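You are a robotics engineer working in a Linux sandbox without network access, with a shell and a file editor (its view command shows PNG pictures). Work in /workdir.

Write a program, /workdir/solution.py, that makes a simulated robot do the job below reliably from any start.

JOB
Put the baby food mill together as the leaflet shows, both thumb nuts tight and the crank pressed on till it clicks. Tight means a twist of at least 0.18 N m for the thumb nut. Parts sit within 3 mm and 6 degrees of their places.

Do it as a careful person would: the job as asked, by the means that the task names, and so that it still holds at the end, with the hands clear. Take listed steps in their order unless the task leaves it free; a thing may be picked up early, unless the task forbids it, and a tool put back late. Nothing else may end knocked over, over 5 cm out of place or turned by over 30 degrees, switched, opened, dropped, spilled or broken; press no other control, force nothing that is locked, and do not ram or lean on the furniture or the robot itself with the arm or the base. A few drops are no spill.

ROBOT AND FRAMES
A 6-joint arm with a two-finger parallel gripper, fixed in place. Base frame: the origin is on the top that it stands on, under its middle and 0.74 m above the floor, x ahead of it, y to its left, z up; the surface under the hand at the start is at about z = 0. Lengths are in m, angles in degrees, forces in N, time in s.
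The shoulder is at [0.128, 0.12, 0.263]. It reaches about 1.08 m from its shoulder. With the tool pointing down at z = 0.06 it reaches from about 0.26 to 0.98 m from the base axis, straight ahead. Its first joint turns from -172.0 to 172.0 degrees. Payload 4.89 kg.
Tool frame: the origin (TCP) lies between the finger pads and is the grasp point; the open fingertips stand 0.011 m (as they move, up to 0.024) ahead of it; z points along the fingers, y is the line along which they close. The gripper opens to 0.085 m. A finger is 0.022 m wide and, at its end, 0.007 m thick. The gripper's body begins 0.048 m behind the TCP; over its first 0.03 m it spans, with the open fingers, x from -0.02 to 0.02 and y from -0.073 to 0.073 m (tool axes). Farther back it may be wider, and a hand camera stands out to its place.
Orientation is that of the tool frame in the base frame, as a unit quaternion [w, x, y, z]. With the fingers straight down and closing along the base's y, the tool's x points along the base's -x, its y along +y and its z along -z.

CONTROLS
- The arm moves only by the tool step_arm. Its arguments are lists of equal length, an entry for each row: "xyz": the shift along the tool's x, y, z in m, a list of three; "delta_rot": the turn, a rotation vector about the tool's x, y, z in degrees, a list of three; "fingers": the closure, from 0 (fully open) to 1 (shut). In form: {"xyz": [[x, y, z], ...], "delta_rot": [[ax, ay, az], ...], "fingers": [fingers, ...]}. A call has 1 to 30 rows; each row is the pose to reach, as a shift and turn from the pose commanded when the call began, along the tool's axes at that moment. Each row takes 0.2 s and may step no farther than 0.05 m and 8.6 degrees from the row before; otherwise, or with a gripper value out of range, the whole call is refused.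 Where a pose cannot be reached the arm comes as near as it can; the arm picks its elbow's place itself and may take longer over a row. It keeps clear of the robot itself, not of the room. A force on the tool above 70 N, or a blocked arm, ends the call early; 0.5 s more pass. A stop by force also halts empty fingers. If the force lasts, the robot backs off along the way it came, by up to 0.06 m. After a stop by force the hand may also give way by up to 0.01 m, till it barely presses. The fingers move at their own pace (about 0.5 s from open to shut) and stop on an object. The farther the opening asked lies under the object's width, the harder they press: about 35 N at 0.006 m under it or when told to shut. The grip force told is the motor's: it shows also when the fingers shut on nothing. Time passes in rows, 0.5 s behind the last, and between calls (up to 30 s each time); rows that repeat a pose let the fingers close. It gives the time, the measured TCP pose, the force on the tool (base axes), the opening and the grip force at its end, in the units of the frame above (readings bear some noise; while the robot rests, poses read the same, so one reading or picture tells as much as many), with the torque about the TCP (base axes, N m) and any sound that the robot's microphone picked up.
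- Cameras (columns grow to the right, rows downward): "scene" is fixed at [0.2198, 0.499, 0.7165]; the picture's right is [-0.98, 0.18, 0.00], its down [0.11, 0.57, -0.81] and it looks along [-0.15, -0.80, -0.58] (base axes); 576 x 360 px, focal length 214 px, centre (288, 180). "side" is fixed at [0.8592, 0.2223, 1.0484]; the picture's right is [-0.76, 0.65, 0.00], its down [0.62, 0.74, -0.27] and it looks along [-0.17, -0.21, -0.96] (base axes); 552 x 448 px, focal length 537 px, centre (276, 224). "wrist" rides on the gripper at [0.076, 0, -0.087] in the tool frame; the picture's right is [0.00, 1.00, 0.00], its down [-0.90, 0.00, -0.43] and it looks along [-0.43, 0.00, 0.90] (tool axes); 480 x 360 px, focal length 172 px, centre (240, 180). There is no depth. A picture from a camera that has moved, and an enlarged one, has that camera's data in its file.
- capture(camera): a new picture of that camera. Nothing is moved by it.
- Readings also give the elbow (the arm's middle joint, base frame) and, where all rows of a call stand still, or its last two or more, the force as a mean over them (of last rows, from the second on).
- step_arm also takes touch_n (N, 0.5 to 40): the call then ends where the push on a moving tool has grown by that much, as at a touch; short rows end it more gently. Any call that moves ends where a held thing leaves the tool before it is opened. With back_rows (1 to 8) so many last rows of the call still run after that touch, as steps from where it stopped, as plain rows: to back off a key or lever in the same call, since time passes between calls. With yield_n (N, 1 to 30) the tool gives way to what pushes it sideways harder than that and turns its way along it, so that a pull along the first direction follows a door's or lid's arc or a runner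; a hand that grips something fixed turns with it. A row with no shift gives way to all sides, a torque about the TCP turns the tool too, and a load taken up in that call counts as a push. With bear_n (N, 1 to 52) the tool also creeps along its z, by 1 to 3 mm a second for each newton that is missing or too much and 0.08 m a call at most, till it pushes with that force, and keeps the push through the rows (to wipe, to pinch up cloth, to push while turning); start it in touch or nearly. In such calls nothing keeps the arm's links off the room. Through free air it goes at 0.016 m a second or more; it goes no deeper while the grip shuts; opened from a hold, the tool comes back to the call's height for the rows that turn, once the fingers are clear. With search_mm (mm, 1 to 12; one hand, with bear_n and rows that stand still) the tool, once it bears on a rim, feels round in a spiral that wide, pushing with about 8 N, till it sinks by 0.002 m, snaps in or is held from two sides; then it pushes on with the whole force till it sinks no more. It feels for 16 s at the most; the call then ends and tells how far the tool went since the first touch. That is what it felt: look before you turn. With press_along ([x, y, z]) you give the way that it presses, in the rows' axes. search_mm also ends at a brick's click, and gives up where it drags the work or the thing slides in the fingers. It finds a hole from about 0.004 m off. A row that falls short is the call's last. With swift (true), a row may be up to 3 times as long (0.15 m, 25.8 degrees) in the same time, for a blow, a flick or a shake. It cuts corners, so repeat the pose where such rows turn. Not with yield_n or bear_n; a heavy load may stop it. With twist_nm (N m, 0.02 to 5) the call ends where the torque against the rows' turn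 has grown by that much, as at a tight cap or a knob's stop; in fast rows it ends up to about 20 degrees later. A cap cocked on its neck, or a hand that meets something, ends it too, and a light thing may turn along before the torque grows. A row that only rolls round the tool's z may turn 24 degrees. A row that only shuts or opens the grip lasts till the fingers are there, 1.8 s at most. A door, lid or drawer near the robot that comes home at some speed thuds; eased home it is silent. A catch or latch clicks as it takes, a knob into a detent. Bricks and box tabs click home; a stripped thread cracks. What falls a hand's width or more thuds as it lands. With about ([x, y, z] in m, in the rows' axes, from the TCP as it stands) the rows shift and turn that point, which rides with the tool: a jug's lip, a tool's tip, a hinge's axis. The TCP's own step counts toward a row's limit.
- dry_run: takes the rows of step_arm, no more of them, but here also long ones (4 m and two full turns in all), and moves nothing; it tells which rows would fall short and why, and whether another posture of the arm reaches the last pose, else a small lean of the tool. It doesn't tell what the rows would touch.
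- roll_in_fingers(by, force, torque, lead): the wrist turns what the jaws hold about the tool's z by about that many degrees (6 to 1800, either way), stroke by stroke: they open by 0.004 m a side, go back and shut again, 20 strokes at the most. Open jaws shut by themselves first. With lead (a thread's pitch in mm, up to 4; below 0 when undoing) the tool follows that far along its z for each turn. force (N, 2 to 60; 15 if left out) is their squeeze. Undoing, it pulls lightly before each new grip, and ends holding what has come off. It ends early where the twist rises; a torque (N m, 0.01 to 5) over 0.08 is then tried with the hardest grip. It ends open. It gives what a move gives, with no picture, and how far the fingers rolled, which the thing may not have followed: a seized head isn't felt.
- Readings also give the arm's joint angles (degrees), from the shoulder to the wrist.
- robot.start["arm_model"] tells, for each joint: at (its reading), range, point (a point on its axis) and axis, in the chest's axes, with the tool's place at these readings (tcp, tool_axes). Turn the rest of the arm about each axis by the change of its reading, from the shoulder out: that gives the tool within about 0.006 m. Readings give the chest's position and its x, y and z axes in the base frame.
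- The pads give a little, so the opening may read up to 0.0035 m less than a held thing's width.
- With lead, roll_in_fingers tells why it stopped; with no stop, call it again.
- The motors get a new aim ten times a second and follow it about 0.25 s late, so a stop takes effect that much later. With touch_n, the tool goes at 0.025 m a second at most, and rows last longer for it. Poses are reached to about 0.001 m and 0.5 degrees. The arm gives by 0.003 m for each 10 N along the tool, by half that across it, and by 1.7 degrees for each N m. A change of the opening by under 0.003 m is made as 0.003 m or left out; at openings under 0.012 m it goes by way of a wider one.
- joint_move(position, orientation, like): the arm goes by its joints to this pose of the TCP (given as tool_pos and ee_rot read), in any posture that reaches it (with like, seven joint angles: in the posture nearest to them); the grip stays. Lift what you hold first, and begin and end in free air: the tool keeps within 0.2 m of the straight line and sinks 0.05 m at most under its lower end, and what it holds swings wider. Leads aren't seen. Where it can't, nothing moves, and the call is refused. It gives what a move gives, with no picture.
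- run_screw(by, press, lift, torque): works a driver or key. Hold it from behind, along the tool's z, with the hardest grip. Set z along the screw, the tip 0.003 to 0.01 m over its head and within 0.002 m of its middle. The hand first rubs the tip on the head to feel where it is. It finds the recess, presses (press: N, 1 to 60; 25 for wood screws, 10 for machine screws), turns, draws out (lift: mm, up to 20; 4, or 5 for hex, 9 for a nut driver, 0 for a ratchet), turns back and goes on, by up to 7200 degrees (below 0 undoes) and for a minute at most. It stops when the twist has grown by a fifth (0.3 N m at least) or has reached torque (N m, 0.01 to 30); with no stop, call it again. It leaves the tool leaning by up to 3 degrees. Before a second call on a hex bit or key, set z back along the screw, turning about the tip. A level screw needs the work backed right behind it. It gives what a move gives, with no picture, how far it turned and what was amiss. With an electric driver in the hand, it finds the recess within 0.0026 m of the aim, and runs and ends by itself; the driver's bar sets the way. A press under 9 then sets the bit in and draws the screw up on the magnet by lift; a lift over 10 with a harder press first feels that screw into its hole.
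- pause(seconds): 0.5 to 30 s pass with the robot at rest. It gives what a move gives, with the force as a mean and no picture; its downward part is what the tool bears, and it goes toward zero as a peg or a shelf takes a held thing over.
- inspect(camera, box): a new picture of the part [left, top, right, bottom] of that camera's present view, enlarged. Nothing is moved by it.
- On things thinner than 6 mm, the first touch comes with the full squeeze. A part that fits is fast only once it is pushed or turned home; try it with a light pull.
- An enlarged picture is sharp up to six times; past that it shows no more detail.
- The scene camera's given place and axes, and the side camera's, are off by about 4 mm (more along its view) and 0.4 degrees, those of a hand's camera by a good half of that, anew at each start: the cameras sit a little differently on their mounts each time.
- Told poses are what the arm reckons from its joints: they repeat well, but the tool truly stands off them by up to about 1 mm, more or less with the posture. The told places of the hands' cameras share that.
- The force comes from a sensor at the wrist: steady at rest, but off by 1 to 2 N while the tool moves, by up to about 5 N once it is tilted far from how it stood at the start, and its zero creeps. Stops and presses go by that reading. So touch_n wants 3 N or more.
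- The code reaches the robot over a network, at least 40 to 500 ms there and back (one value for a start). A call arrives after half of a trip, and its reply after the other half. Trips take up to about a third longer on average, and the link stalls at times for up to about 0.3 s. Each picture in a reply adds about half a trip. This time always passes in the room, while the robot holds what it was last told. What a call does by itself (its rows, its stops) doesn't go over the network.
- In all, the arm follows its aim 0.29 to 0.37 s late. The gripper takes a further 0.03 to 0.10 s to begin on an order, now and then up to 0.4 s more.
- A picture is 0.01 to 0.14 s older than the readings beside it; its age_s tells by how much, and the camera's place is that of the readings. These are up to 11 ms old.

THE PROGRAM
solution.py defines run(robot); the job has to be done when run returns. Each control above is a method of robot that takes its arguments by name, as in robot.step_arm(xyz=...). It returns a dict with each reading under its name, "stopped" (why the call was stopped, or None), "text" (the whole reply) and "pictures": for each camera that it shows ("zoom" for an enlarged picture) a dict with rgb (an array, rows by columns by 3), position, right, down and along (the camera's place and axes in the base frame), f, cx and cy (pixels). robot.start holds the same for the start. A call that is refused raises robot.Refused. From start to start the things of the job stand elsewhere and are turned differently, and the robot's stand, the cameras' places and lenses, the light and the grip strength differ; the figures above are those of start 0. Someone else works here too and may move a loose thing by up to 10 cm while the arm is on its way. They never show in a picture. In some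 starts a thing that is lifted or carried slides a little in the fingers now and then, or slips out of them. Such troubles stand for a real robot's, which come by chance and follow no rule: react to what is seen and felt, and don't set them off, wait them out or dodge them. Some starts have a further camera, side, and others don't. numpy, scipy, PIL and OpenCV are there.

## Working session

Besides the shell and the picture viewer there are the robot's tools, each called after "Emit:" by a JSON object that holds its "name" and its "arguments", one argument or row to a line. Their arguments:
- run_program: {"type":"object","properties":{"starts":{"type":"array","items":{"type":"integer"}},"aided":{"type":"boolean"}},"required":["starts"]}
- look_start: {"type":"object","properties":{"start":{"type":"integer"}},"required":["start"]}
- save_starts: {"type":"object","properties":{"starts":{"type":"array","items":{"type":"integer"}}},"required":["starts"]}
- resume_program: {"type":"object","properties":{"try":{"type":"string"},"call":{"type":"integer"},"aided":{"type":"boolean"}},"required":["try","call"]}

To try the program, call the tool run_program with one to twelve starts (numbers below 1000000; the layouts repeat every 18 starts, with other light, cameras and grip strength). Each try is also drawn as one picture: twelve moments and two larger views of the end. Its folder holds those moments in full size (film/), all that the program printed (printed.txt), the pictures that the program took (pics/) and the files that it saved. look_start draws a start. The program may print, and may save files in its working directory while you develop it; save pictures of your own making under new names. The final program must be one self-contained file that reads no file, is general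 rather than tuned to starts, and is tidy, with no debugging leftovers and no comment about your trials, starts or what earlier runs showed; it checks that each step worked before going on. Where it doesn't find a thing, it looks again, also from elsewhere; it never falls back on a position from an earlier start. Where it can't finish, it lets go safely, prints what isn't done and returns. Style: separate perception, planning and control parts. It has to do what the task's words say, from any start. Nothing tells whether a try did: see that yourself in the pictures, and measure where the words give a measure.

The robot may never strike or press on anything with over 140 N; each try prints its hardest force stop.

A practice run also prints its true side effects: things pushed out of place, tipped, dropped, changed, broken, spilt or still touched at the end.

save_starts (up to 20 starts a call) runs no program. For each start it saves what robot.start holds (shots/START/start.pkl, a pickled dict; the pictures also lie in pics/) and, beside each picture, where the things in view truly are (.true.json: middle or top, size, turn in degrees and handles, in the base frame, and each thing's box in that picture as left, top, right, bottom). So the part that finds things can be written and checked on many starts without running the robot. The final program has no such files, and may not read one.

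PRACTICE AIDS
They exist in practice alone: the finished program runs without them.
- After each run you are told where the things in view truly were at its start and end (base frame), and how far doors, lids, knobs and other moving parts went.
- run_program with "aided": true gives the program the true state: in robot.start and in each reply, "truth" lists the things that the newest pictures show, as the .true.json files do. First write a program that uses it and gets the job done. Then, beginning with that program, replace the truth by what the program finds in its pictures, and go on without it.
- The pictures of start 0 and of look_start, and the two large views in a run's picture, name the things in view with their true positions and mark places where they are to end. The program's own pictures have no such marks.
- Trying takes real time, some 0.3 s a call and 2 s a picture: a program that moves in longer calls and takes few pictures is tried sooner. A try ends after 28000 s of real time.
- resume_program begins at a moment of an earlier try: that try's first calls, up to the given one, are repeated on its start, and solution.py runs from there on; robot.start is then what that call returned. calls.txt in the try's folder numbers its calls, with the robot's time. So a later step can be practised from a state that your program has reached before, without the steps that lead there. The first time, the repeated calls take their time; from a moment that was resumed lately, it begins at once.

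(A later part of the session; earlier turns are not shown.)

```bash
cd /workdir/dev && cat src/10_geometry.py src/20_parts.py
```

```text
"""Puts a baby food mill together: hopper, sieve disc, paddle, sleeve, bridge bar, two thumb nuts and crank.

The parts are found with the wrist camera, by their colours and by fitting their edges to its pictures.
"""
import collections
import itertools
from dataclasses import dataclass
from functools import cached_property

import cv2
import numpy as np
from scipy.spatial import ConvexHull, cKDTree
from scipy.spatial.transform import Rotation


class Mishap(Exception):
    """Something went wrong that another attempt may mend."""


class Dropped(Mishap):
    """The held part has left the fingers."""


# =====================================================================================
# Geometry: a pose is a 4 x 4 matrix; lengths are in m and angles in degrees
# =====================================================================================

X, Y, Z = np.eye(3)
MM = 0.001


def shift(x=0.0, y=0.0, z=0.0):
    pose = np.eye(4)
    pose[:3, 3] = x, y, z
    return pose


def turn(axis, degrees=1.0):
    pose = np.eye(4)
    pose[:3, :3] = Rotation.from_rotvec(np.radians(degrees) * np.asarray(axis, float)).as_matrix()
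    return pose


def inverse(pose):
    result = np.eye(4)
    result[:3, :3] = pose[:3, :3].T
    result[:3, 3] = -pose[:3, :3].T @ pose[:3, 3]
    return result


def apply(pose, points):
    return np.asarray(points, float) @ pose[:3, :3].T + pose[:3, 3]


def placed(pose, position):
    """The same orientation at another position."""
    result = pose.copy()
    result[:3, 3] = position
    return result


def nudge(amounts):
    """The pose for a shift (first three amounts) and a rotation vector (last three)."""
    return placed(turn(amounts[3:6]), amounts[:3])


def rotation_vector(pose):
    return np.degrees(Rotation.from_matrix(pose[:3, :3]).as_rotvec())


def between(a, b, share):
    """The pose that lies this share of the straight way from a to b."""
    return placed(a @ turn(rotation_vector(inverse(a) @ b), share), a[:3, 3] + share * (b[:3, 3] - a[:3, 3]))


def strides(a, b, length, angle):
    """How many strides of that length and angle lie between two poses."""
    return max(norm(b[:3, 3] - a[:3, 3]) / length, norm(rotation_vector(inverse(a) @ b)) / angle)


def heading(vector):
    return float(np.degrees(np.arctan2(vector[1], vector[0])))


def tilt_of(pose):
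    return float(np.degrees(np.arccos(np.clip(pose[2, 2], -1, 1))))


def wrap(degrees, period=360.0):
    return (degrees + period / 2) % period - period / 2


def norm(vectors):
    return np.linalg.norm(vectors, axis=-1)


def unit(vectors):
    return vectors / np.maximum(norm(vectors), 1e-12)[..., None]


def ramp(values, low, high):
    return np.clip((values - low) / (high - low), 0, 1)


class Mesh:
    """Closed shells made of flat convex faces, each shell in one colour, with the edges between the faces."""

    CREASE = np.cos(np.radians(28))

    def __init__(self, *coloured):
        self.shells = [(colour, shell) for colour, *shells in coloured for shell in shells]
        vertices, faces, colours = [], [], []
        for colour, (points, polygons) in self.shells:
            faces += [[len(vertices) + i for i in polygon] for polygon in polygons]
            colours += [colour] * len(polygons)
            vertices += list(points)
        self.vertices = points = np.array(vertices, float)
        self.normals = unit(np.array([np.cross(points[face], np.roll(points[face], -1, 0)).sum(0) for face in faces]))
        self.anchors = points[[face[0] for face in faces]]
        fans = np.array([(face[0], face[k], face[k + 1], i)
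                         for i, face in enumerate(faces) for k in range(1, len(face) - 1)])
        self.triangles, self.owners = fans[:, :3], fans[:, 3]
        self.colours = np.array(colours)[self.owners]
        sides = {}
        for i, face in enumerate(faces):
            for a, b in zip(face, face[1:] + face[:1]):
                sides.setdefault((min(a, b), max(a, b)), []).append(i)
        self.edges = np.array(list(sides))
        self.flanks = np.array([(pair[0], pair[-1]) for pair in sides.values()])
        bend = (self.normals[self.flanks[:, 0]] * self.normals[self.flanks[:, 1]]).sum(1)
        self.creased = (bend < self.CREASE) | (self.flanks[:, 0] == self.flanks[:, 1])

    def joined(self, other, pose):
        """This mesh with another one fixed to it at a pose."""
        moved = [(colour, (apply(pose, points), polygons)) for colour, (points, polygons) in other.shells]
        return Mesh(*self.shells, *moved)

    def facing(self, to_camera):
        eye = inverse(to_camera)[:3, 3]
        return ((eye - self.anchors) * self.normals).sum(1) > 0

    def drawn_edges(self, to_camera):
        """The edges that a line drawing from this side would hold, hidden ones included."""
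        front = self.facing(to_camera)[self.flanks]
        return self.edges[(front[:, 0] != front[:, 1]) | (front[:, 0] & self.creased)]

    def front_triangles(self, to_camera):
        """The camera-frame corners and the colours of the triangles that face a camera."""
        front = self.facing(to_camera)[self.owners]
        return apply(to_camera, self.vertices)[self.triangles[front]], self.colours[front]

    def scatter(self, spacing):
        """Points spread over the surface, with the triangles that they lie on."""
        corners = self.vertices[self.triangles]
        areas = norm(np.cross(corners[:, 1] - corners[:, 0], corners[:, 2] - corners[:, 0])) / 2
        chance = np.random.default_rng(0)
        which = chance.choice(len(areas), int(8 * areas.sum() / spacing ** 2), p=areas / areas.sum())
        points = (corners[which] * chance.dirichlet(np.ones(3), len(which))[:, :, None]).sum(1)
        keep = np.unique(np.round(points / spacing), axis=0, return_index=True)[1]
        return points[keep], which[keep]


def lathe(profile, x=0.0, sides=32, closed=False):
    """A turned shell from (radius, height) pairs in mm, bottom to top along the outside; a ring if closed."""
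    angles = np.arange(sides) * 2 * np.pi / sides
    points = [(x + r * np.cos(a), r * np.sin(a), z) for r, z in profile for a in angles]
    rings = len(profile)
    polygons = [[i * sides + k, i * sides + (k + 1) % sides,
                 (i + 1) % rings * sides + (k + 1) % sides, (i + 1) % rings * sides + k]
                for i in range(rings if closed else rings - 1) for k in range(sides)]
    if not closed:
        polygons += [list(range(sides))[::-1], list(range((rings - 1) * sides, rings * sides))]
    return np.array(points) * MM, polygons


def prism(outline, low, high, pose=np.eye(4)):
    """An upright shell over a convex, counter-clockwise outline in mm."""
    n = len(outline)
    points = [(x, y, z) for z in (low, high) for x, y in outline]
    polygons = [[k, (k + 1) % n, n + (k + 1) % n, n + k] for k in range(n)]
    return apply(pose, np.array(points) * MM), polygons + [list(range(n))[::-1], list(range(n, 2 * n))]


def block(xs, ys, zs, pose=np.eye(4)):
    (x0, x1), (y0, y1) = sorted(xs), sorted(ys)
    return prism([(x0, y0), (x1, y0), (x1, y1), (x0, y1)], *zs, pose)


def mouth(radius, x, z, sides=24):
    """The mouth of an upright hole: one face that shows as a circle, from below if it is at the foot."""
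    angles = np.arange(sides) * (2 if z else -2) * np.pi / sides
    return np.array([(x + radius * np.cos(a), radius * np.sin(a), z) for a in angles]) * MM, [list(range(sides))]


def rounded(half_x, half_y, radius, steps=5):
    """The outline of a rectangle with round corners."""
    corners = [(1, 1), (-1, 1), (-1, -1), (1, -1)]
    return [(sx * (half_x - radius) + radius * np.cos(a), sy * (half_y - radius) + radius * np.sin(a))
            for i, (sx, sy) in enumerate(corners) for a in np.linspace(i, i + 1, steps + 1) * np.pi / 2]


# =====================================================================================
# Models: the hand, the parts of the mill, and the leaflet's steps
# =====================================================================================

PALE, GREEN, ORANGE, DARK = range(4)
DOWN = turn(Y, 180)
FULL_GAP = 0.085
SPARE_GAP = 0.014
STUD_X = 82
ANY_YAW = tuple(range(0, 360, 15))
HALF_YAWS = ANY_YAW[:12]


def camera_mount():
    """The wrist camera's design pose in the tool frame."""
    cos, sin = np.cos(np.radians(25.5)), np.sin(np.radians(25.5))
    return np.array([[0, -cos, -sin, 0.0757], [1, 0, 0, 0], [0, -sin, cos, -0.0864], [0, 0, 0, 1]])


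MOUNT = camera_mount()
OPEN_PADS = Mesh((DARK, *[block((-10.92, 10.92), (side * near, side * far), (-25.93, 7.92))
                          for side in (-1, 1) for near, far in ((42.62, 44.14), (44.14, 49.23))]))


def fingertip(gap):
    """How far the fingertips stand ahead of the TCP at this opening."""
    return np.sqrt(0.0575 ** 2 - (gap / 2 - 0.0057) ** 2) - 0.033


def finger_spans(gap):
    """The x, y and z spans in mm, in the tool frame, of boxes round the pads and the links that carry them."""
    inner, tip = gap / 2 / MM, fingertip(gap) / MM
    one = [((-11, 11), (inner, inner + 7.5), (tip - 38, tip)),
           ((-14, 14), (inner + 2, inner + 15), (tip - 45, tip - 28)),
           ((-20, 20), (inner, inner + 32), (tip - 70, tip - 42))]
    return one + [(xs, (-ys[1], -ys[0]), zs) for xs, ys, zs in one]


BODY_SPANS = [((-20, 20), (-73, 73), (-78, -48)), ((-42, 42), (-73, 73), (-160, -70)),
              ((40, 105), (-32, 32), (-130, -68))]


def hand_mesh(gap):
    """What the wrist camera sees of the hand."""
    palm = [((-36, 36), (-40, 40), (-100, -66)), ((-20, 20), (-80, 80), (-100, -55))]
    return Mesh((DARK, *[block(*spans) for spans in finger_spans(gap) + palm]))


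@dataclass(eq=False)
class Grasp:
    """The tool's pose in a part's frame, the width between the pads, and how much it is to be avoided.

    Only a true grasp holds the part well enough to put it on its pins.
    """

    tool: np.ndarray
    width: float
    cost: float
    true: bool = False


def grasps_from_above(tip, width, yaws, pitches=(0, 10, -10, 20, -20), lean=0):
    """Grasps across y with the fingertips down at a point (mm), turned by each yaw about the part's axis."""
    width *= MM
    return [Grasp(turn(Z, yaw) @ shift(*np.array(tip) * MM) @ turn(X, lean) @ DOWN @ turn(Z, flip)
                  @ shift(z=-0.011 * abs(np.sin(np.radians(pitch)))) @ turn(Y, pitch) @ shift(z=-fingertip(width)),
                  width, abs(pitch) / 10, True)
            for yaw in yaws for flip in (0, 180) for pitch in pitches]


def grasps_aslant(middle, width, reach, yaws, slants=(30, 45, 60, 75, 90)):
    """Grasps across y, slanted from an upright line through a point (mm); they serve to stand a lying part up.

    The corners of the pads pass that line by the reach (mm).
    """
    width *= MM
    result = []
    for yaw, slant, flip in itertools.product(yaws, slants, (0, 180)):
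        corner = 0.011 * np.cos(np.radians(slant))
        tip = shift(*np.array(middle) * MM) @ turn(Z, yaw) @ shift(abs(corner) - reach * MM, 0, -corner)
        result.append(Grasp(tip @ turn(Y, slant) @ DOWN @ turn(Z, flip) @ shift(z=-fingertip(width)),
                            width, 3 + abs(slant - 45) / 15))
    return result


def grasps_endways(height, reach):
    """Grasps by the two ends of a round part of this height (mm); the fingertips pass its axis by the reach (mm)."""
    width = height * MM
    return [Grasp(shift(z=width / 2) @ turn(Z, yaw) @ turn(X, 90) @ turn(Z, flip)
                  @ shift(z=reach * MM - fingertip(width)), width, 6) for yaw in ANY_YAW for flip in (0, 180)]


def makeshift(grasps, pose):
    """The same grasps moved by a pose; they only serve to take a part from an awkward place."""
    return [Grasp(pose @ grasp.tool, grasp.width, grasp.cost + 3) for grasp in grasps]


def overturned(height):
    """The pose that stands a part of this height (mm) on its head."""
    return shift(z=height * MM) @ turn(X, 180)


@dataclass(eq=False)
class Kind:
    """A kind of thing: its shape, the turn after which it looks the same (0 if round), and how to take it.

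    Tumbles are the turns that lay it down in other ways; marks are points at which it is printed in green.
    A reversible thing is the same either way up.
    """

    name: str
    mesh: Mesh
    period: float
    grasps: tuple = ()
    tumbles: tuple = ()
    marks: tuple = ()
    reversible: bool = False

    @cached_property
    def size(self):
        return float(np.ptp(self.mesh.vertices, axis=0).max())

    @cached_property
    def middle(self):
        return (self.mesh.vertices.min(0) + self.mesh.vertices.max(0)) / 2

    @cached_property
    def cloud(self):
        """Points that stand for its surface when clearances are reckoned."""
        spacing = float(np.clip(self.size / 30, 0.004, 0.012))
        corners = np.unique(np.round(self.mesh.vertices / spacing * 2), axis=0, return_index=True)[1]
        return np.concatenate([self.mesh.scatter(spacing)[0], self.mesh.vertices[corners]])

    @cached_property
    def skin(self):
        """Points that cover its surface closely, with their colours."""
        points, triangles = self.mesh.scatter(0.002)
        return points, self.mesh.colours[triangles]

    def alike(self, a, b):
        """Whether two poses are much the same for a thing of this shape."""
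        off = inverse(a) @ b
        tilt = min(tilt_of(off), 180 - tilt_of(off)) if self.reversible else tilt_of(off)
        yaw = wrap(heading(off[:3, 0]), self.period) if self.period else 0
        return norm(apply(off, self.middle) - self.middle) < 0.004 + self.size / 25 and max(tilt, abs(yaw)) < 15

    def on_its_head(self, pose):
        return pose @ overturned(2 * self.middle[2] / MM)

    def guises(self, pose):
        """The ways up in which a pose may be taken; a round thing is turned about its axis to have x level."""
        poses = [pose, self.on_its_head(pose)] if self.reversible else [pose]
        return [pose @ turn(Z, 0 if self.period else heading(pose[2, :3]) - 90) for pose in poses]

    def plainest(self, pose):
        """The plainest pose that looks the same: the right way up, and exactly at rest if it nearly is."""
        pose = min(self.guises(pose), key=tilt_of)
        for rest in self.rests:
            level = shift(*apply(pose, self.middle)[:2]) @ turn(Z, heading((pose @ inverse(rest))[:3, 0])) @ rest
            if norm(apply(level, self.cloud) - apply(pose, self.cloud)).max() < 0.002:
                return level
        return pose

    def grounded(self, pose):
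        """The pose with the same turn in which it touches the table with its middle over the origin."""
        return shift(*-apply(pose, self.middle)[:2], -apply(pose, self.mesh.vertices)[:, 2].min()) @ pose

    @cached_property
    def rests(self):
        """The poses in which it can stand or lie on the table, upright first."""
        return [self.grounded(pose) for pose in (np.eye(4), *self.tumbles)]


@dataclass(eq=False)
class Thing:
    kind: Kind
    pose: np.ndarray

    @property
    def middle(self):
        return apply(self.pose, self.kind.middle)

    @property
    def cloud(self):
        return apply(self.pose, self.kind.cloud)


PAGE = shift(0, -0.0965, 0.004) @ turn(X, 59.7)
LEAFLET = Kind("leaflet", Mesh((PALE, block((-210.5, 210.5), (-2.8, 300), (-3, 0), PAGE))), 360,
               marks=tuple(apply(PAGE, [x * MM, y * MM, 0]) for x, y in ((-54, 232), (-134, 123), (-176, 128))))

POT = Kind("pot", Mesh((
    PALE, prism(rounded(100, 75, 38.5), 0, 11.2),
    lathe([(58.8, 11.2), (58.8, 65.5), (55, 65.5), (55, 11.2)], sides=48, closed=True),
    *[lathe([(9.3, 11.2), (9.3, 112)], x, 24) for x in (-STUD_X, STUD_X)],
    *[lathe([(3, 112), (3, 140.5), (2, 142)], x, 16) for x in (-STUD_X, STUD_X)])), 180)

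HOPPER = Kind("hopper", Mesh(
    (GREEN, lathe([(38, 0), (48, 0), (48, 14), (66.4, 65), (63.6, 65), (45, 14), (45, 3), (38, 3)], 0, 48, True),
     *[block((side * 65, side * 102), (-13, 13), (53, 65)) for side in (-1, 1)],
     *[mouth(3.5, x, 65) for x in (-STUD_X, STUD_X)])), 180,
    grasps_from_above((0, 58, 46), 2.7, [base + yaw for base in (0, 180) for yaw in range(-45, 46, 15)],
                      (0, 10, -10), lean=-20))

DISC = Kind("sieve disc", Mesh((
    PALE, lathe([(44, 0), (44, 2)], sides=48), lathe([(6, 2), (6, 16.4), (4.5, 18)], sides=24))), 0,
    grasps_from_above((0, 0, 4), 12, HALF_YAWS))

BLADE = [(12, 0), (17, 0), (-8.5, 23.8), (-12.3, 21)]
PADDLE = Kind("paddle", Mesh((
    PALE, lathe([(11.1, 0), (11.1, 30.2)], sides=24), lathe([(4, 30.2), (4, 84.5), (2.2, 88)], sides=16),
    mouth(6.5, 0, 0), *[prism(BLADE, 8.7, 37, turn(Z, yaw) @ turn(X, 90)) for yaw in (90, 270)])), 180,
    grasps_from_above((0, 0, 56), 8, HALF_YAWS)
    + grasps_aslant((0, 0, 47), 8, 7, ANY_YAW) + grasps_aslant((0, 0, 76), 8, 6, ANY_YAW[::2])
    + grasps_aslant((0, 0, 52), 8, 6, ANY_YAW, (105, 120)))

SLEEVE = Kind("sleeve", Mesh((
    ORANGE, lathe([(9.5, 0), (9.5, 29)]), mouth(4.3, 0, 0), mouth(4.3, 0, 29))), 0,
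    grasps_from_above((0, 0, 12), 19, HALF_YAWS) + grasps_aslant((0, 0, 20), 19, 6.5, ANY_YAW) + grasps_endways(29, 1),
    (turn(X, 90),), reversible=True)

BAR_GRASPS = grasps_from_above((0, 0, 1.8), 24, [0], (0, 8, -8, 16, -16))
BAR = Kind("bridge bar", Mesh((
    PALE, block((-100, 100), (-12, 12), (0, 8)),
    *[mouth(radius, x, z) for radius, x in ((3.5, -STUD_X), (4.5, 0), (3.5, STUD_X)) for z in (0, 8)])), 180,
    BAR_GRASPS + [grasp for x in (-0.06, -0.03, 0.03, 0.06) for grasp in makeshift(BAR_GRASPS, shift(x))],
    reversible=True)

NUT_GRASPS = grasps_from_above((0, 0, 3.5), 28, HALF_YAWS) + grasps_aslant((0, 0, 18), 28, 11.8, ANY_YAW)
NUT = Kind("thumb nut", Mesh((
    GREEN, lathe([(8, 0), (8, 5)], sides=24), lathe([(14.3, 5), (14.2, 14.2), (13.87, 15.2), (13.12, 16)]),
    mouth(3.25, 0, 0), mouth(3.25, 0, 16))), 0,
    NUT_GRASPS + makeshift(NUT_GRASPS, overturned(16)) + grasps_endways(16, 5), (turn(X, 90), turn(X, 180)))

CRANK = Kind("crank", Mesh(
    (ORANGE, lathe([(11, 0), (11, 18), (9, 20)]), block((8, 49), (-8, 8), (1, 7.5)), lathe([(8, 1), (8, 7.5)], 49, 24)),
    (PALE, lathe([(5.8, 7.5), (10.5, 16), (10.5, 37.5), (8.5, 40)], 49))), 360,
    grasps_from_above((0, 0, 4), 22, [0]) + grasps_aslant((49, 0, 27), 21, 8, (90, -90))
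    + makeshift(grasps_aslant((0, 0, 27), 21, 8, ANY_YAW[::2], (0, 30, 60, 90)), shift(0.049)),
    (turn(X, 90), turn(X, -90)))


@dataclass(eq=False)
class Step:
    """Where a part comes to rest in the pot's frame (mm), and how it gets there.

    It is centred on its guide. Rises count from the seat: at the edges its holes meet their pins, and at the clear
    rise it is above the whole mill. Fastening it takes it down by the travel. Its play is the share of an offset,
    as seen, that it may truly have.
    """

    name: str
    kind: Kind
    seat: tuple
    edges: tuple
    clear: float
    guide: Kind = POT
    holes: tuple = ((0, 0, 0),)
    travel: float = 0.0
    play: float = 0.25

    @property
    def yaws(self):
        return (0, 180) if self.kind.period else ANY_YAW

    def misfit(self, seat, pose, lag=0.0):
        """How far a pose is from a seat, or from the way on that fastening takes it; 1 is as much as may pass."""
        off = inverse(seat) @ pose
        rise = max(off[2, 3] - lag, -self.travel - off[2, 3])
        yaw = wrap(heading(off[:3, 0])) if self.kind.period else 0
        return max(norm(off[:2, 3]) / 0.0022, rise / 0.0022, tilt_of(off) / 3.5, abs(yaw) / 4.5)


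STEPS = (
    Step("hopper on the studs", HOPPER, (0, 0, 59), (0.030,), 0.097, holes=((STUD_X, 0, 53), (-STUD_X, 0, 53))),
    Step("sieve disc in the hopper", DISC, (0, 0, 62), (0.011,), 0.094, HOPPER, play=0.5),
    Step("paddle on the disc's peg", PADDLE, (0, 0, 64), (0.016,), 0.092, DISC),
    Step("sleeve on the shaft", SLEEVE, (0, 0, 94.5), (0.0575,), 0.080, PADDLE),
    Step("bridge bar on the studs", BAR, (0, 0, 124), (0.028, 0.018), 0.050, holes=((STUD_X, 0, 0), (-STUD_X, 0, 0))),
    Step("first thumb nut tight", NUT, (STUD_X, 0, 137.5), (0.0045,), 0.032, travel=0.0055),
    Step("second thumb nut tight", NUT, (-STUD_X, 0, 137.5), (0.0045,), 0.032, travel=0.0055),
    Step("crank pressed on", CRANK, (0, 0, 139.5), (0.0125,), 0.038, BAR, travel=0.0015),
)
```

```bash
cd /workdir/dev && cat src/40_eyes.py src/60_arm.py footer.py build.sh
```

```text
# =====================================================================================
# Perception: what is known of the things, kept up to date with the wrist camera
# =====================================================================================


class Eyes:
    """Takes the pictures. Knows the things on the table, the mill among them, and the part in the fingers."""

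    def __init__(self, robot, arm):
        self.robot, self.arm = robot, arm
        self.correction = np.eye(4)
        self.wood = np.array([0.22, 0.35])
        self.things, self.lost = [], []
        self.held = None

    def look(self, points=None, margin=0.01):
        """A view of all that the camera sees, or an enlarged one round some points."""
        box = None if points is None else self.box_round(points, margin)
        if box is None:
            view = View(self.robot.capture(camera="wrist")["pictures"]["wrist"], self.correction)
            wood = wood_chroma(view)
            self.wood = self.wood if wood is None else wood
        else:
            view = View(self.robot.inspect(camera="wrist", box=box)["pictures"]["zoom"], self.correction)
        view.colours = colour_shares(view, self.wood)
        view.hand = hand_mesh(self.arm.gap)
        return view

    def look_at_held(self):
        return self.look(apply(self.arm.tool, self.held.cloud))

    def box_round(self, points, margin):
        """The part of the whole picture that holds the points, or None if that is nearly all of it."""
        whole = View(self.robot.start["pictures"]["wrist"], np.eye(4))
        seen = apply(inverse(self.arm.tool @ MOUNT @ self.correction), points)
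        pixels = np.clip(whole.pixels(seen), 0, whole.size)
        share = ((np.ptp(pixels, axis=0) + 2 * margin * whole.f / np.median(norm(seen))) / whole.size).max()
        if share > 0.9:
            return None
        size = whole.size * max(share, 1 / 6)
        corner = np.clip((pixels.min(0) + pixels.max(0) - size) / 2, 0, whole.size - size)
        return [int(value) for value in np.round([*corner, *(corner + size)])]

    def screen(self, views, subject=None):
        """Set all that is known, but for the subject, as the views' screens."""
        for view in views:
            view.screens = [(view.hand, view.tool)]
            view.screens += [(thing.kind.mesh, thing.pose) for thing in self.things if thing is not subject]
            if self.held not in (None, subject):
                view.screens.append((self.held.kind.mesh, view.tool @ self.held.pose))
        return views

    def calibrate(self, landmark=None, views=()):
        """Find how the camera sits on its mount from the open finger pads, and from views of a standing thing.

        Tells whether they were made out well.
        """
        def landmark_from(view):
            return lambda values: inverse(view.tool @ MOUNT @ nudge(values)) @ landmark.pose @ nudge(values[6:])

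        pads = self.look(apply(self.arm.tool, OPEN_PADS.vertices), 0.006)
        tracks = [(OPEN_PADS, pads, lambda values: inverse(MOUNT @ nudge(values)))]
        tracks += [(landmark.kind.mesh, view, landmark_from(view)) for view in self.screen(views, landmark)]
        fit = align(tracks, [0.002, 0.002, 0.003, 0.2, 0.2, 0.2, 0.003, 0.003, 0.0005, 0.05, 0.05, 1],
                    [0.006, 0.003, 0.0015, 0.0008, 0.0005])
        if fit.support > 0.6:
            self.correction = nudge(fit.values)
        return fit.support > 0.6

    def identify(self, kind, pose, doubt, subject=None):
        """Try a guess at a resting thing's pose on an enlarged view; gives its merit (0 if false) and the true pose."""
        view, = self.screen([self.look(apply(pose, kind.cloud), doubt + 0.008)], subject)
        pose, fit = fit_resting([view], kind, pose, doubt)
        score, shown = likeness(view, kind, pose)
        least_support, least_shown = (0.78, 0.6) if kind is LEAFLET else (0.45 if score > 0.55 else 0.58, 0.4)
        true = fit.support > least_support and (subject is not None or (shown > least_shown and score > 0.35))
        return true * (fit.support + max(score, 0) / 2), pose

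    def confirm(self, thing, doubt):
        """Refine the pose of a thing on the table, or count it as lost; tells whether it is where it was."""
        merit, pose = self.identify(thing.kind, thing.pose, doubt, thing)
        if merit:
            thing.pose = pose
        else:
            self.lose(thing)
        return merit > 0

    def expect(self, thing, doubt):
        """Refine the pose of a thing that plans rest on, which must be much the same."""
        before = thing.pose
        if not (self.confirm(thing, doubt) and thing.kind.alike(before, thing.pose)):
            raise Mishap(f"the {thing.kind.name} is not where it was")

    def lose(self, thing):
        self.things.remove(thing)
        self.lost.append(thing)

    def regain(self, thing):
        self.lost.remove(thing)
        self.things.append(thing)

    def take(self, thing):
        """Note that the fingers have shut on a thing."""
        self.things.remove(thing)
        thing.pose, self.held = inverse(self.arm.tool) @ thing.pose, thing

    def let_go(self):
        """Note that the held part has left the fingers, and return it."""
        thing, self.held = self.held, None
        thing.pose = self.arm.tool @ thing.pose
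        self.things.append(thing)
        return thing

    def take_stock(self, view):
        """Give up the things that a wide view shows to be gone, and search it for the lost ones, large ones first."""
        for thing in list(self.things):
            whole = view.holds(view.project(thing.cloud)).mean() > 0.7
            if whole and bareness(self.screen([view], thing)[0], thing) > 0.3:
                self.confirm(thing, 0.008)
        below = view.pose[:3, 3] * [1, 1, 0]
        for thing in sorted(self.lost, key=lambda thing: -thing.kind.size):
            best, pose = 0.0, None
            for guess in proposals(self.screen([view])[0], thing.kind, below, 1.2 * view.pose[2, 3]):
                if best < 1.2:
                    found = self.identify(thing.kind, guess, max(0.006, thing.kind.size / 25))
                    best, pose = max((best, pose), found, key=lambda pair: pair[0])
            if best:
                turned = abs(wrap(heading(pose[:3, 0]) - heading(thing.pose[:3, 0]))) > 90
                thing.pose = pose @ turn(Z, 180 * (turned and thing.kind.period == 180 and tilt_of(pose) < 5))
                self.regain(thing)

    def trace(self, thing, views, hunch):
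        """Make out a lost part, however it lies, in close views round the pose that it may have."""
        kind, best = thing.kind, 0.0
        rummage = Rummage(kind, self.screen(views), self.things, apply(hunch, kind.middle))
        guesses = [hunch] + rummage.guesses(kind.size / 2 + 0.03, 8)
        for guess in guesses + [kind.on_its_head(guess) for guess in guesses[:3] if kind is NUT]:
            pose, fit = fit_resting(views, kind, guess, 0.004, freely=True)
            score = rummage.score(pose)
            sunk = apply(pose, kind.cloud)[:, 2].min() < -0.003
            if fit.support > 0.5 and score > 0.05 and not sunk and fit.support + score / 2 > best:
                best, thing.pose = fit.support + score / 2, kind.plainest(pose)
        if best:
            self.regain(thing)

    def fit_mill(self, views, mill, pivot):
        """Refine the mill's pose, most truly at a point of it; it counts as lost if it is not made out."""
        level = shift(*mill.pose[:3, 3]) @ turn(Z, heading(mill.pose[:3, 0]))
        guesses = [shift(*0.007 * way) @ level for way in (X, -X, Y, -Y)]
        pose, fit = refine(mill.kind.mesh, level, self.screen(views, mill), level @ shift(*pivot),
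                           [0.003, 0.003, 0.001, 0.2, 0.2, 1.0], [0.005, 0.003, 0.0015, 0.001], guesses)
        if fit.support < 0.5:
            self.lose(mill)
            raise Mishap(f"the {mill.kind.name} is not where it was")
        mill.pose = pose

    def fit_held(self, views):
        """Refine the held part's pose in the tool frame; tells whether it was made out."""
        tool, mesh = views[0].tool, self.held.kind.mesh
        for view in self.screen(views, self.held):
            view.screens = view.screens[:1]
        pads = tool @ shift(z=fingertip(self.arm.gap) - 0.008)
        pose = tool @ self.held.pose
        slides = [shift(z=0.004), shift(z=0.009), shift(x=0.004), shift(x=-0.004)]
        slides += [turn(axis, angle) for axis in (Y, Z) for angle in (-10, -4, 4, 10)]
        guesses = [pads @ slide @ inverse(pads) @ pose for slide in slides]
        pose, fit = refine(mesh, pose, views, pads, [0.0015, 0.0008, 0.0015, 1.5, 4, 4],
                           [0.004, 0.002, 0.001, 0.0007], guesses)
        if fit.support > 0.5:
            self.held.pose = inverse(tool) @ pose
        return fit.support > 0.5

    def fit_seated(self, views, part, seat):
        """Refine the pose of a part that should be at a seat; it counts as lost if it is not made out there."""
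        guesses = [shift(z=rise) @ seat for rise in (-0.005, 0.005)]
        part.pose, fit = refine(part.kind.mesh, seat, self.screen(views, part), seat,
                                [0.001, 0.001, 0.002, 1, 1, 4], [0.004, 0.002, 0.001, 0.0007], guesses)
        if fit.support < 0.5:
            self.lose(part)
            raise Mishap(f"the {part.kind.name} can't be made out at its seat")

# =====================================================================================
# Control: moving the arm and the fingers
# =====================================================================================

MOST_ROWS = 30


class Arm:
    """Sends rows of poses. Rows count from the commanded pose (the aim), so that is tracked beside the measured one."""

    def __init__(self, robot):
        self.robot = robot
        self.closure = 0.0
        self.hold = None
        self.heard = ""
        self.read(robot.start)

    def read(self, reply, aim=None):
        w, x, y, z = reply["ee_rot"]
        self.tool = shift(*reply["tool_pos"])
        self.tool[:3, :3] = Rotation.from_quat([x, y, z, w]).as_matrix()
        self.gap = float(np.clip(reply["finger_gap"], 0, FULL_GAP))
        self.force = np.array(reply["contact_force"])
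        self.stopped = reply["stopped"] or ""
        self.heard += str(reply.get("heard", ""))
        self.aim = self.tool if aim is None or self.stopped else between(aim, self.tool, 0.35)
        if self.hold is not None and ("left the tool" in self.stopped or self.gap < 0.4 * self.hold):
            self.hold = None
            raise Dropped("the part slipped out of the fingers")

    def send(self, poses, **options):
        """Go through poses a row each; tells whether all of them were gone through."""
        for first in range(0, len(poses), MOST_ROWS):
            batch = poses[first:first + MOST_ROWS]
            rows = [inverse(self.aim) @ pose for pose in batch]
            self.read(self.robot.step_arm(xyz=[row[:3, 3].tolist() for row in rows],
                                          delta_rot=[rotation_vector(row).tolist() for row in rows],
                                          fingers=[self.closure] * len(rows), **options), batch[-1])
            if self.stopped:
                return False
        return True

    def follow(self, path, stride=0.04):
        """Go along a path through free air, easing in and out."""
        path = [self.aim, *path]
        marks = np.cumsum([0] + [strides(a, b, stride, 7) + 1e-6 for a, b in zip(path, path[1:])])
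        count = int(marks[-1]) + 4 if marks[-1] > 1 else 2
        paces = np.minimum(np.minimum(np.arange(1, count + 1), np.arange(count, 0, -1) - 0.5) / 3, 1)
        places = np.interp(np.cumsum(paces) / paces.sum() * marks[-1], marks, np.arange(len(path)))
        rows = [between(path[int(place)], path[min(int(place) + 1, len(path) - 1)], place % 1) for place in places]
        if not self.send(rows + rows[-1:]):
            raise Mishap(f"a move ended early ({self.stopped})")

    def settle(self, goal, points):
        """Go to a pose so that some points of the tool frame stand truly over their places.

        The joints stick on short moves, so each approach comes from a little way off in every direction.
        """
        for attempt in range(6):
            sense = (-1) ** attempt
            self.follow([placed(turn([1, 1, 1], 0.8 * sense) @ goal, goal[:3, 3] + [0.002 * sense, 0.002 * sense, 0.003])])
            self.send([goal] * 2)
            if norm((apply(self.tool, points) - apply(goal, points))[:, :2]).max() < 0.00036 + 0.00005 * attempt:
                break

    def feel(self, goal, touch, edges=(0.0,)):
        """Go straight to a pose until a touch, slowest near the edges (distances before the goal); tells what is left."""
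        start = self.aim
        length = left = max(norm(goal[:3, 3] - start[:3, 3]), 1e-4)
        rows = []
        while left > 0:
            left -= np.clip(0.5 * np.abs(left - np.array(edges)).min() - 0.001, 0.001, 0.005)
            rows.append(between(start, goal, min(1.0, 1 - left / length)))
        self.send(rows, touch_n=touch)
        return float((goal[:3, 3] - self.tool[:3, 3]) @ (goal[:3, 3] - start[:3, 3]) / length)

    def set_gap(self, gap):
        """Set the opening that the next rows carry."""
        self.closure = float(np.clip(1 - gap / FULL_GAP, 0, 1))

    def open(self, gap):
        self.hold = None
        self.set_gap(gap)
        self.send([self.aim])

    def grip(self, width):
        """Shut the fingers; tells whether they hold something of about that width."""
        self.open(0.0)
        if max(0.0015, width - 0.004) < self.gap < width + 0.004:
            self.hold = self.gap
        return self.hold is not None

    def screw(self, pitch, torque):
        """Turn what stands between the fingers down a thread; tells whether the twist rose to the torque."""
        for _ in range(5):
            self.read(self.robot.roll_in_fingers(by=720, torque=torque, lead=pitch))
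            if self.stopped:
                break
        return "torque asked for" in self.stopped

    def clicked(self):
        return "snap" in self.heard or "click" in self.heard

    def press(self, forces):
        """Bear down along the fingers with one force after another until a click, then come off."""
        start = self.aim
        for force in forces:
            if not self.clicked():
                self.send([self.aim] * 10, bear_n=force)
        self.follow([start @ shift(z=-0.03)], 0.015)
        self.aim = self.tool


# ---------------- development aids (not part of the final program) ----------------
import pickle as _pk, time as _tm, traceback as _tb, os as _os
_REPLAY = []; _RESUME = None
_LOG = []; _N = [0]; _T = [0.0]; _CALLS = [0]
def _log(*a):
    with open('log.txt', 'a') as f: f.write('[%d %.0fs] ' % (_CALLS[0], _T[0]) + ' '.join(str(x) for x in a) + '\n')
def _p(T): return '(%.1f %.1f %.1f | yaw %.1f tilt %.1f)' % (*(T[:3, 3] * 1e3), heading(T[:3, 0]), tilt_of(T))
def _v(v): return '[' + ' '.join('%.2f' % x for x in np.array(v) * [1e3, 1e3, 1e3, 1, 1, 1]) + ']'
def _name(mesh):
    for k in (LEAFLET, POT, HOPPER, DISC, PADDLE, SLEEVE, BAR, NUT, CRANK):
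        if k.mesh is mesh: return k.name.split()[-1]
    return 'mill'
_refine = refine
def refine(mesh, pose, views, *a, **k):
    new, fit = _refine(mesh, pose, views, *a, **k)
    _N[0] += 1
    _log('  fit#%d' % _N[0], _name(mesh), _p(new), 'd', _v(fit.values), 'sd', _v(fit.spread), 'sup %.2f n %d' % (fit.support, fit.points))
    ims = []
    for v in views:
        im = v.bgr.copy()
        for q in Outline(mesh, inverse(v.pose) @ new, v, 700, 5).pixels: cv2.circle(im, tuple(np.round(q).astype(int)), 1, (255, 0, 0), -1)
        ims.append(im)
    _os.makedirs('fits', exist_ok=True); cv2.imwrite('fits/%03d_%s.jpg' % (_N[0], _name(mesh)), np.hstack(ims))
    return new, fit
_vinit = View.__init__
def _vi(self, picture, correction):
    _vinit(self, picture, correction); self.raw = (picture, correction); self.bgr = np.ascontiguousarray(np.asarray(picture['rgb'])[:, :, ::-1])
View.__init__ = _vi
def _wrap(cls, name, fmt):
    if not hasattr(cls, name): return
    old = getattr(cls, name)
    def new(self, *a, **k):
        t0 = _tm.process_time()
        try: r = old(self, *a, **k)
        except Mishap as e: _log('MISHAP in', name, e); raise
        try: msg = fmt(self, r, *a, **k)
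        except Exception as e: msg = 'LOGFAIL %r' % e
        if msg: _log(name, msg, '(%.1fs cpu)' % (_tm.process_time() - t0))
        return r
    setattr(cls, name, new)
_like = likeness
_LAST = [None]
def likeness(view, kind, pose):
    _LAST[0] = _like(view, kind, pose); return _LAST[0]
_wrap(Eyes, 'identify', lambda s, r, kind, *a, **k: '%s like %.2f shown %.2f %s' % (kind.name, *_LAST[0], 'ok' if r[0] else 'REJECTED'))
_wrap(Eyes, 'calibrate', lambda s, r, *a: '%s %s' % (r, _v([*s.correction[:3, 3], *rotation_vector(s.correction)])))
_wrap(Eyes, 'lose', lambda s, r, t: t.kind.name)
_wrap(Job, 'inspect', lambda s, r, step, part, seat: '%s %s misfit %.2f' % (step.kind.name, _p(inverse(s.mill.pose) @ part.pose), s.misfit(step, seat, part.pose)))
_wrap(Job, 'lower', lambda s, r, step, seat: '%s %s %s' % (step.kind.name, r, _p(inverse(s.mill.pose) @ s.arm.tool @ s.eyes.held.pose)))
_wrap(Arm, 'settle', lambda s, r, goal, pts: 'err %s' % np.round((apply(s.tool, pts) - apply(goal, pts))[:, :2].ravel() * 1e3, 2))
_wrap(Eyes, 'fit_held', lambda s, r, *a, **k: '%s %s' % (r, _p(s.held.pose)))
_wrap(Planner, 'transfer', lambda s, r, thing, *a: '%s NO WAY' % thing.kind.name if r is None else '%s t%.0f>t%.0f pick %s roll %.0f str %.3f -> %s roll %.0f final %s' % (thing.kind.name, tilt_of(r.start), tilt_of(r.goal), _p(r.start @ r.grasp.tool), s.linkage.posture(r.start @ r.grasp.tool).roll, s.linkage.posture(r.start @ r.grasp.tool).stretch, _p(r.goal @ r.grasp.tool), s.linkage.posture(r.goal @ r.grasp.tool).roll, r.final))
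_wrap(Planner, 'path', lambda s, r, start, goal, gap, load=None, *a: 'top %.2f n %d slack %.3f' % (max(p[2, 3] for p in r), len(r), min(s.slack(p, gap, load) for p in r[::2])))
_wrap(Arm, 'feel', lambda s, r, *a, **k: 'left %.1f F %s %s' % (r * 1e3, s.force, (s.stopped or '')[:60]))
_wrap(Arm, 'grip', lambda s, r, g: '%.1f -> %.1f F %s' % (g * 1e3, s.gap * 1e3, s.force))
_KINDS = (LEAFLET, POT, HOPPER, DISC, PADDLE, SLEEVE, BAR, NUT, CRANK)
_JOINED = []; _TRUTH = {}; _INJECT = [None]; _DROPS = {}; _STATE = None; _START = [None]; _JOB = [None]; _STEP = [0]
def _plain(things): return [(t.kind.name, t.pose) for t in things]
def _mill(joined):
    mesh = POT.mesh
    for i, pose in joined: mesh = mesh.joined(STEPS[i].kind.mesh, pose)
    return Kind('mill', mesh, 180) if joined else POT
def _things(plain, joined): return [Thing(_mill(joined) if n in ('mill', 'pot') else [k for k in _KINDS if k.name == n][0], p) for n, p in plain]
def _true(kind): return [(np.round(np.array(t['centre']) * 1e3), t.get('yaw'), t.get('tilt')) for t in _TRUTH.get(kind.name.split()[-1], [])]
_look = Eyes.look
def _lk(self, *a, **k):
    v = _look(self, *a, **k); v.raw += (self.wood, self.arm.gap); return v
Eyes.look = _lk
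_rinit = Rummage.__init__
def _ri(self, kind, views, things, centre):
    _rinit(self, kind, views, things, centre); self.tag = 'rum_%d.pkl' % _CALLS[0]
    _pk.dump((kind.name, [v.raw for v in views], _plain(things), list(_JOINED), centre, _true(kind)), open(self.tag, 'wb'))
Rummage.__init__ = _ri
_wrap(Rummage, 'guesses', lambda s, r, *a, **k: '%s %s ' % (s.kind.name, s.tag) + ' '.join('%s t%.0f %.2f' % (np.round(apply(p, s.kind.middle) * 1e3), tilt_of(p), s.score(p)) for p in r[:3]))
_wrap(Eyes, 'trace', lambda s, r, t, *a: '%s %s mid %s %s TRUE %s' % (t.kind.name, 'FOUND' if t in s.things else 'NOT FOUND', np.round(t.middle * 1e3), _p(t.pose), _true(t.kind)))
_join = Job.join
def _jn(self, step, part, seat): _join(self, step, part, seat); _JOINED.append((STEPS.index(step), self.seated[step.kind]))
Job.join = _jn
_do = Job.do
def _d(self, step):
    _STEP[0] = k = STEPS.index(step); e = self.eyes
    if _STATE and k < _STATE[1]: return True
    _pk.dump((_CALLS[0], _START[0], e.correction, e.wood, _plain(e.things), _plain(e.lost), list(_JOINED), self.scout.corners, self.arm.aim, self.arm.closure), open('state_%d.pkl' % k, 'wb'))
    _log('STEP', k, step.name)
    return _do(self, step)
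Job.do = _d
_survey = Scout.survey
def _sv(self, mill):
    if not _STATE: return _survey(self, mill)
    e = self.eyes
    _CALLS[0], _, e.correction, e.wood, things, lost, joined, self.corners, aim, self.arm.closure = _pk.load(open('/workdir/runs/%s/state_%d.pkl' % _STATE, 'rb'))
    _JOINED[:] = joined; e.things, e.lost = _things(things, joined), _things(lost, joined)
    for i, t in enumerate(e.things):
        if t.kind.name in ('mill', 'pot'): mill.kind, mill.pose = t.kind, t.pose; e.things[i] = mill
    for i, pose in joined: _JOB[0].seated[STEPS[i].kind] = pose
    self.arm.read(self.arm.robot._r.start); self.arm.aim = aim
Scout.survey = _sv
_jinit = Job.__init__
def _ji(self, robot): _jinit(self, robot); _JOB[0] = self
Job.__init__ = _ji
_insert = Job.insert
def _ins(self, step, seat):
    if _DROPS.get(_STEP[0]): _INJECT[0] = _DROPS[_STEP[0]].pop(0)
    return _insert(self, step, seat)
Job.insert = _ins
class _Spy:
    def __init__(s, r): s._r = r
    def __getattr__(s, n):
        a = getattr(s._r, n)
        if n == 'start' and _REPLAY: return _REPLAY[0][2]
        if n == 'start' and _STATE: return _START[0]
        if n in ('start', 'Refused'): return a
        def call(**k):
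            _CALLS[0] += 1
            if _CALLS[0] < len(_REPLAY):
                assert _REPLAY[_CALLS[0]][0] == n, ('replay differs', _CALLS[0], n)
                r = _REPLAY[_CALLS[0]][2]
            elif n == 'step_arm' and _INJECT[0] is not None:
                m = max(1, int(_INJECT[0] * len(k['xyz']))); _INJECT[0] = None
                k = {q: (w + w[-1:] * 3)[:min(30, m + 3)] for q, w in k.items()}
                k['fingers'] = k['fingers'][:m] + [max(0, 1 - (_JOB[0].handler.width + 0.02) / FULL_GAP)] * (len(k['xyz']) - m)
                r = dict(a(**k)); r['stopped'] = 'INJECTED: the held thing left the tool'; _log('INJECTED at', r['tool_pos'])
            else: r = a(**k)
            seen = {}
            for t in r.get('truth') or []: seen.setdefault(t['name'].split()[-1], []).append(t)
            _TRUTH.update(seen)
            pass; _T[0] = r.get('t', _T[0])
            _pk.dump((n, k, r), open('calls.pkl', 'ab'))
            extra = [l for l in r['text'].split('\n') if n not in ('capture', 'inspect') and l.split(':')[0] not in ('t', 'tool_pos', 'ee_rot', 'contact_force', 'mean force', 'moment', 'finger_gap', 'grip_force', 'joint angles', 'elbow', 'chest position', 'chest axes') and not l.startswith('joints allow') and not l.startswith('strokes') and 'changed by as much as was asked' not in l]
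            if extra or n == 'roll_in_fingers' or 'bear_n' in k or 'twist_nm' in k: _log('  >>', n, {q: w for q, w in k.items() if q not in ('xyz', 'delta_rot', 'fingers')}, r['tool_pos'], 'gap', r['finger_gap'], 'F', r['contact_force'], 'M', r['moment'], ' / '.join(extra))
            return r
        return call
_print = print
import sys as _sys
def print(*a):
    if _sys.exc_info()[0] and not issubclass(_sys.exc_info()[0], Mishap): _log('BUG', _tb.format_exc())
    _log('PRINT', *a); _print(*a) if not _REPLAY else 0
_run = run
def run(robot):
    _START[0] = _pk.load(open('/workdir/runs/%s/state_%d.pkl' % _STATE, 'rb'))[1] if _STATE else dict(robot.start)
    if 'random' in _DROPS:
        g = np.random.default_rng(int(abs(_START[0]['tool_pos'][0] * 1e4)) + _DROPS['seed'])
        _DROPS.update({i: [g.uniform(*_DROPS['random'])] for i in _DROPS['steps']})
    if _RESUME:
        f = open('/workdir/runs/%s/calls.pkl' % _RESUME[0], 'rb'); _REPLAY.append(('start', {}, _pk.load(f)))
        for i in range(_RESUME[1]): _REPLAY.append(_pk.load(f))
    _pk.dump(_REPLAY[0][2] if _REPLAY else robot.start, open('calls.pkl', 'wb'))
    try: _run(_Spy(robot))
    except Exception: _log(_tb.format_exc()); _print(_tb.format_exc()[-200:])
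    _log('END')
cd /workdir/dev; if [ "$1" = final ]; then for f in src/*.py; do cat $f; [ $f != src/70_job.py ] && echo; done > ../solution.py; else cat src/*.py footer.py $1 > ../solution.py; fi; python -m py_compile ../solution.py; rm -rf ../__pycache__
```

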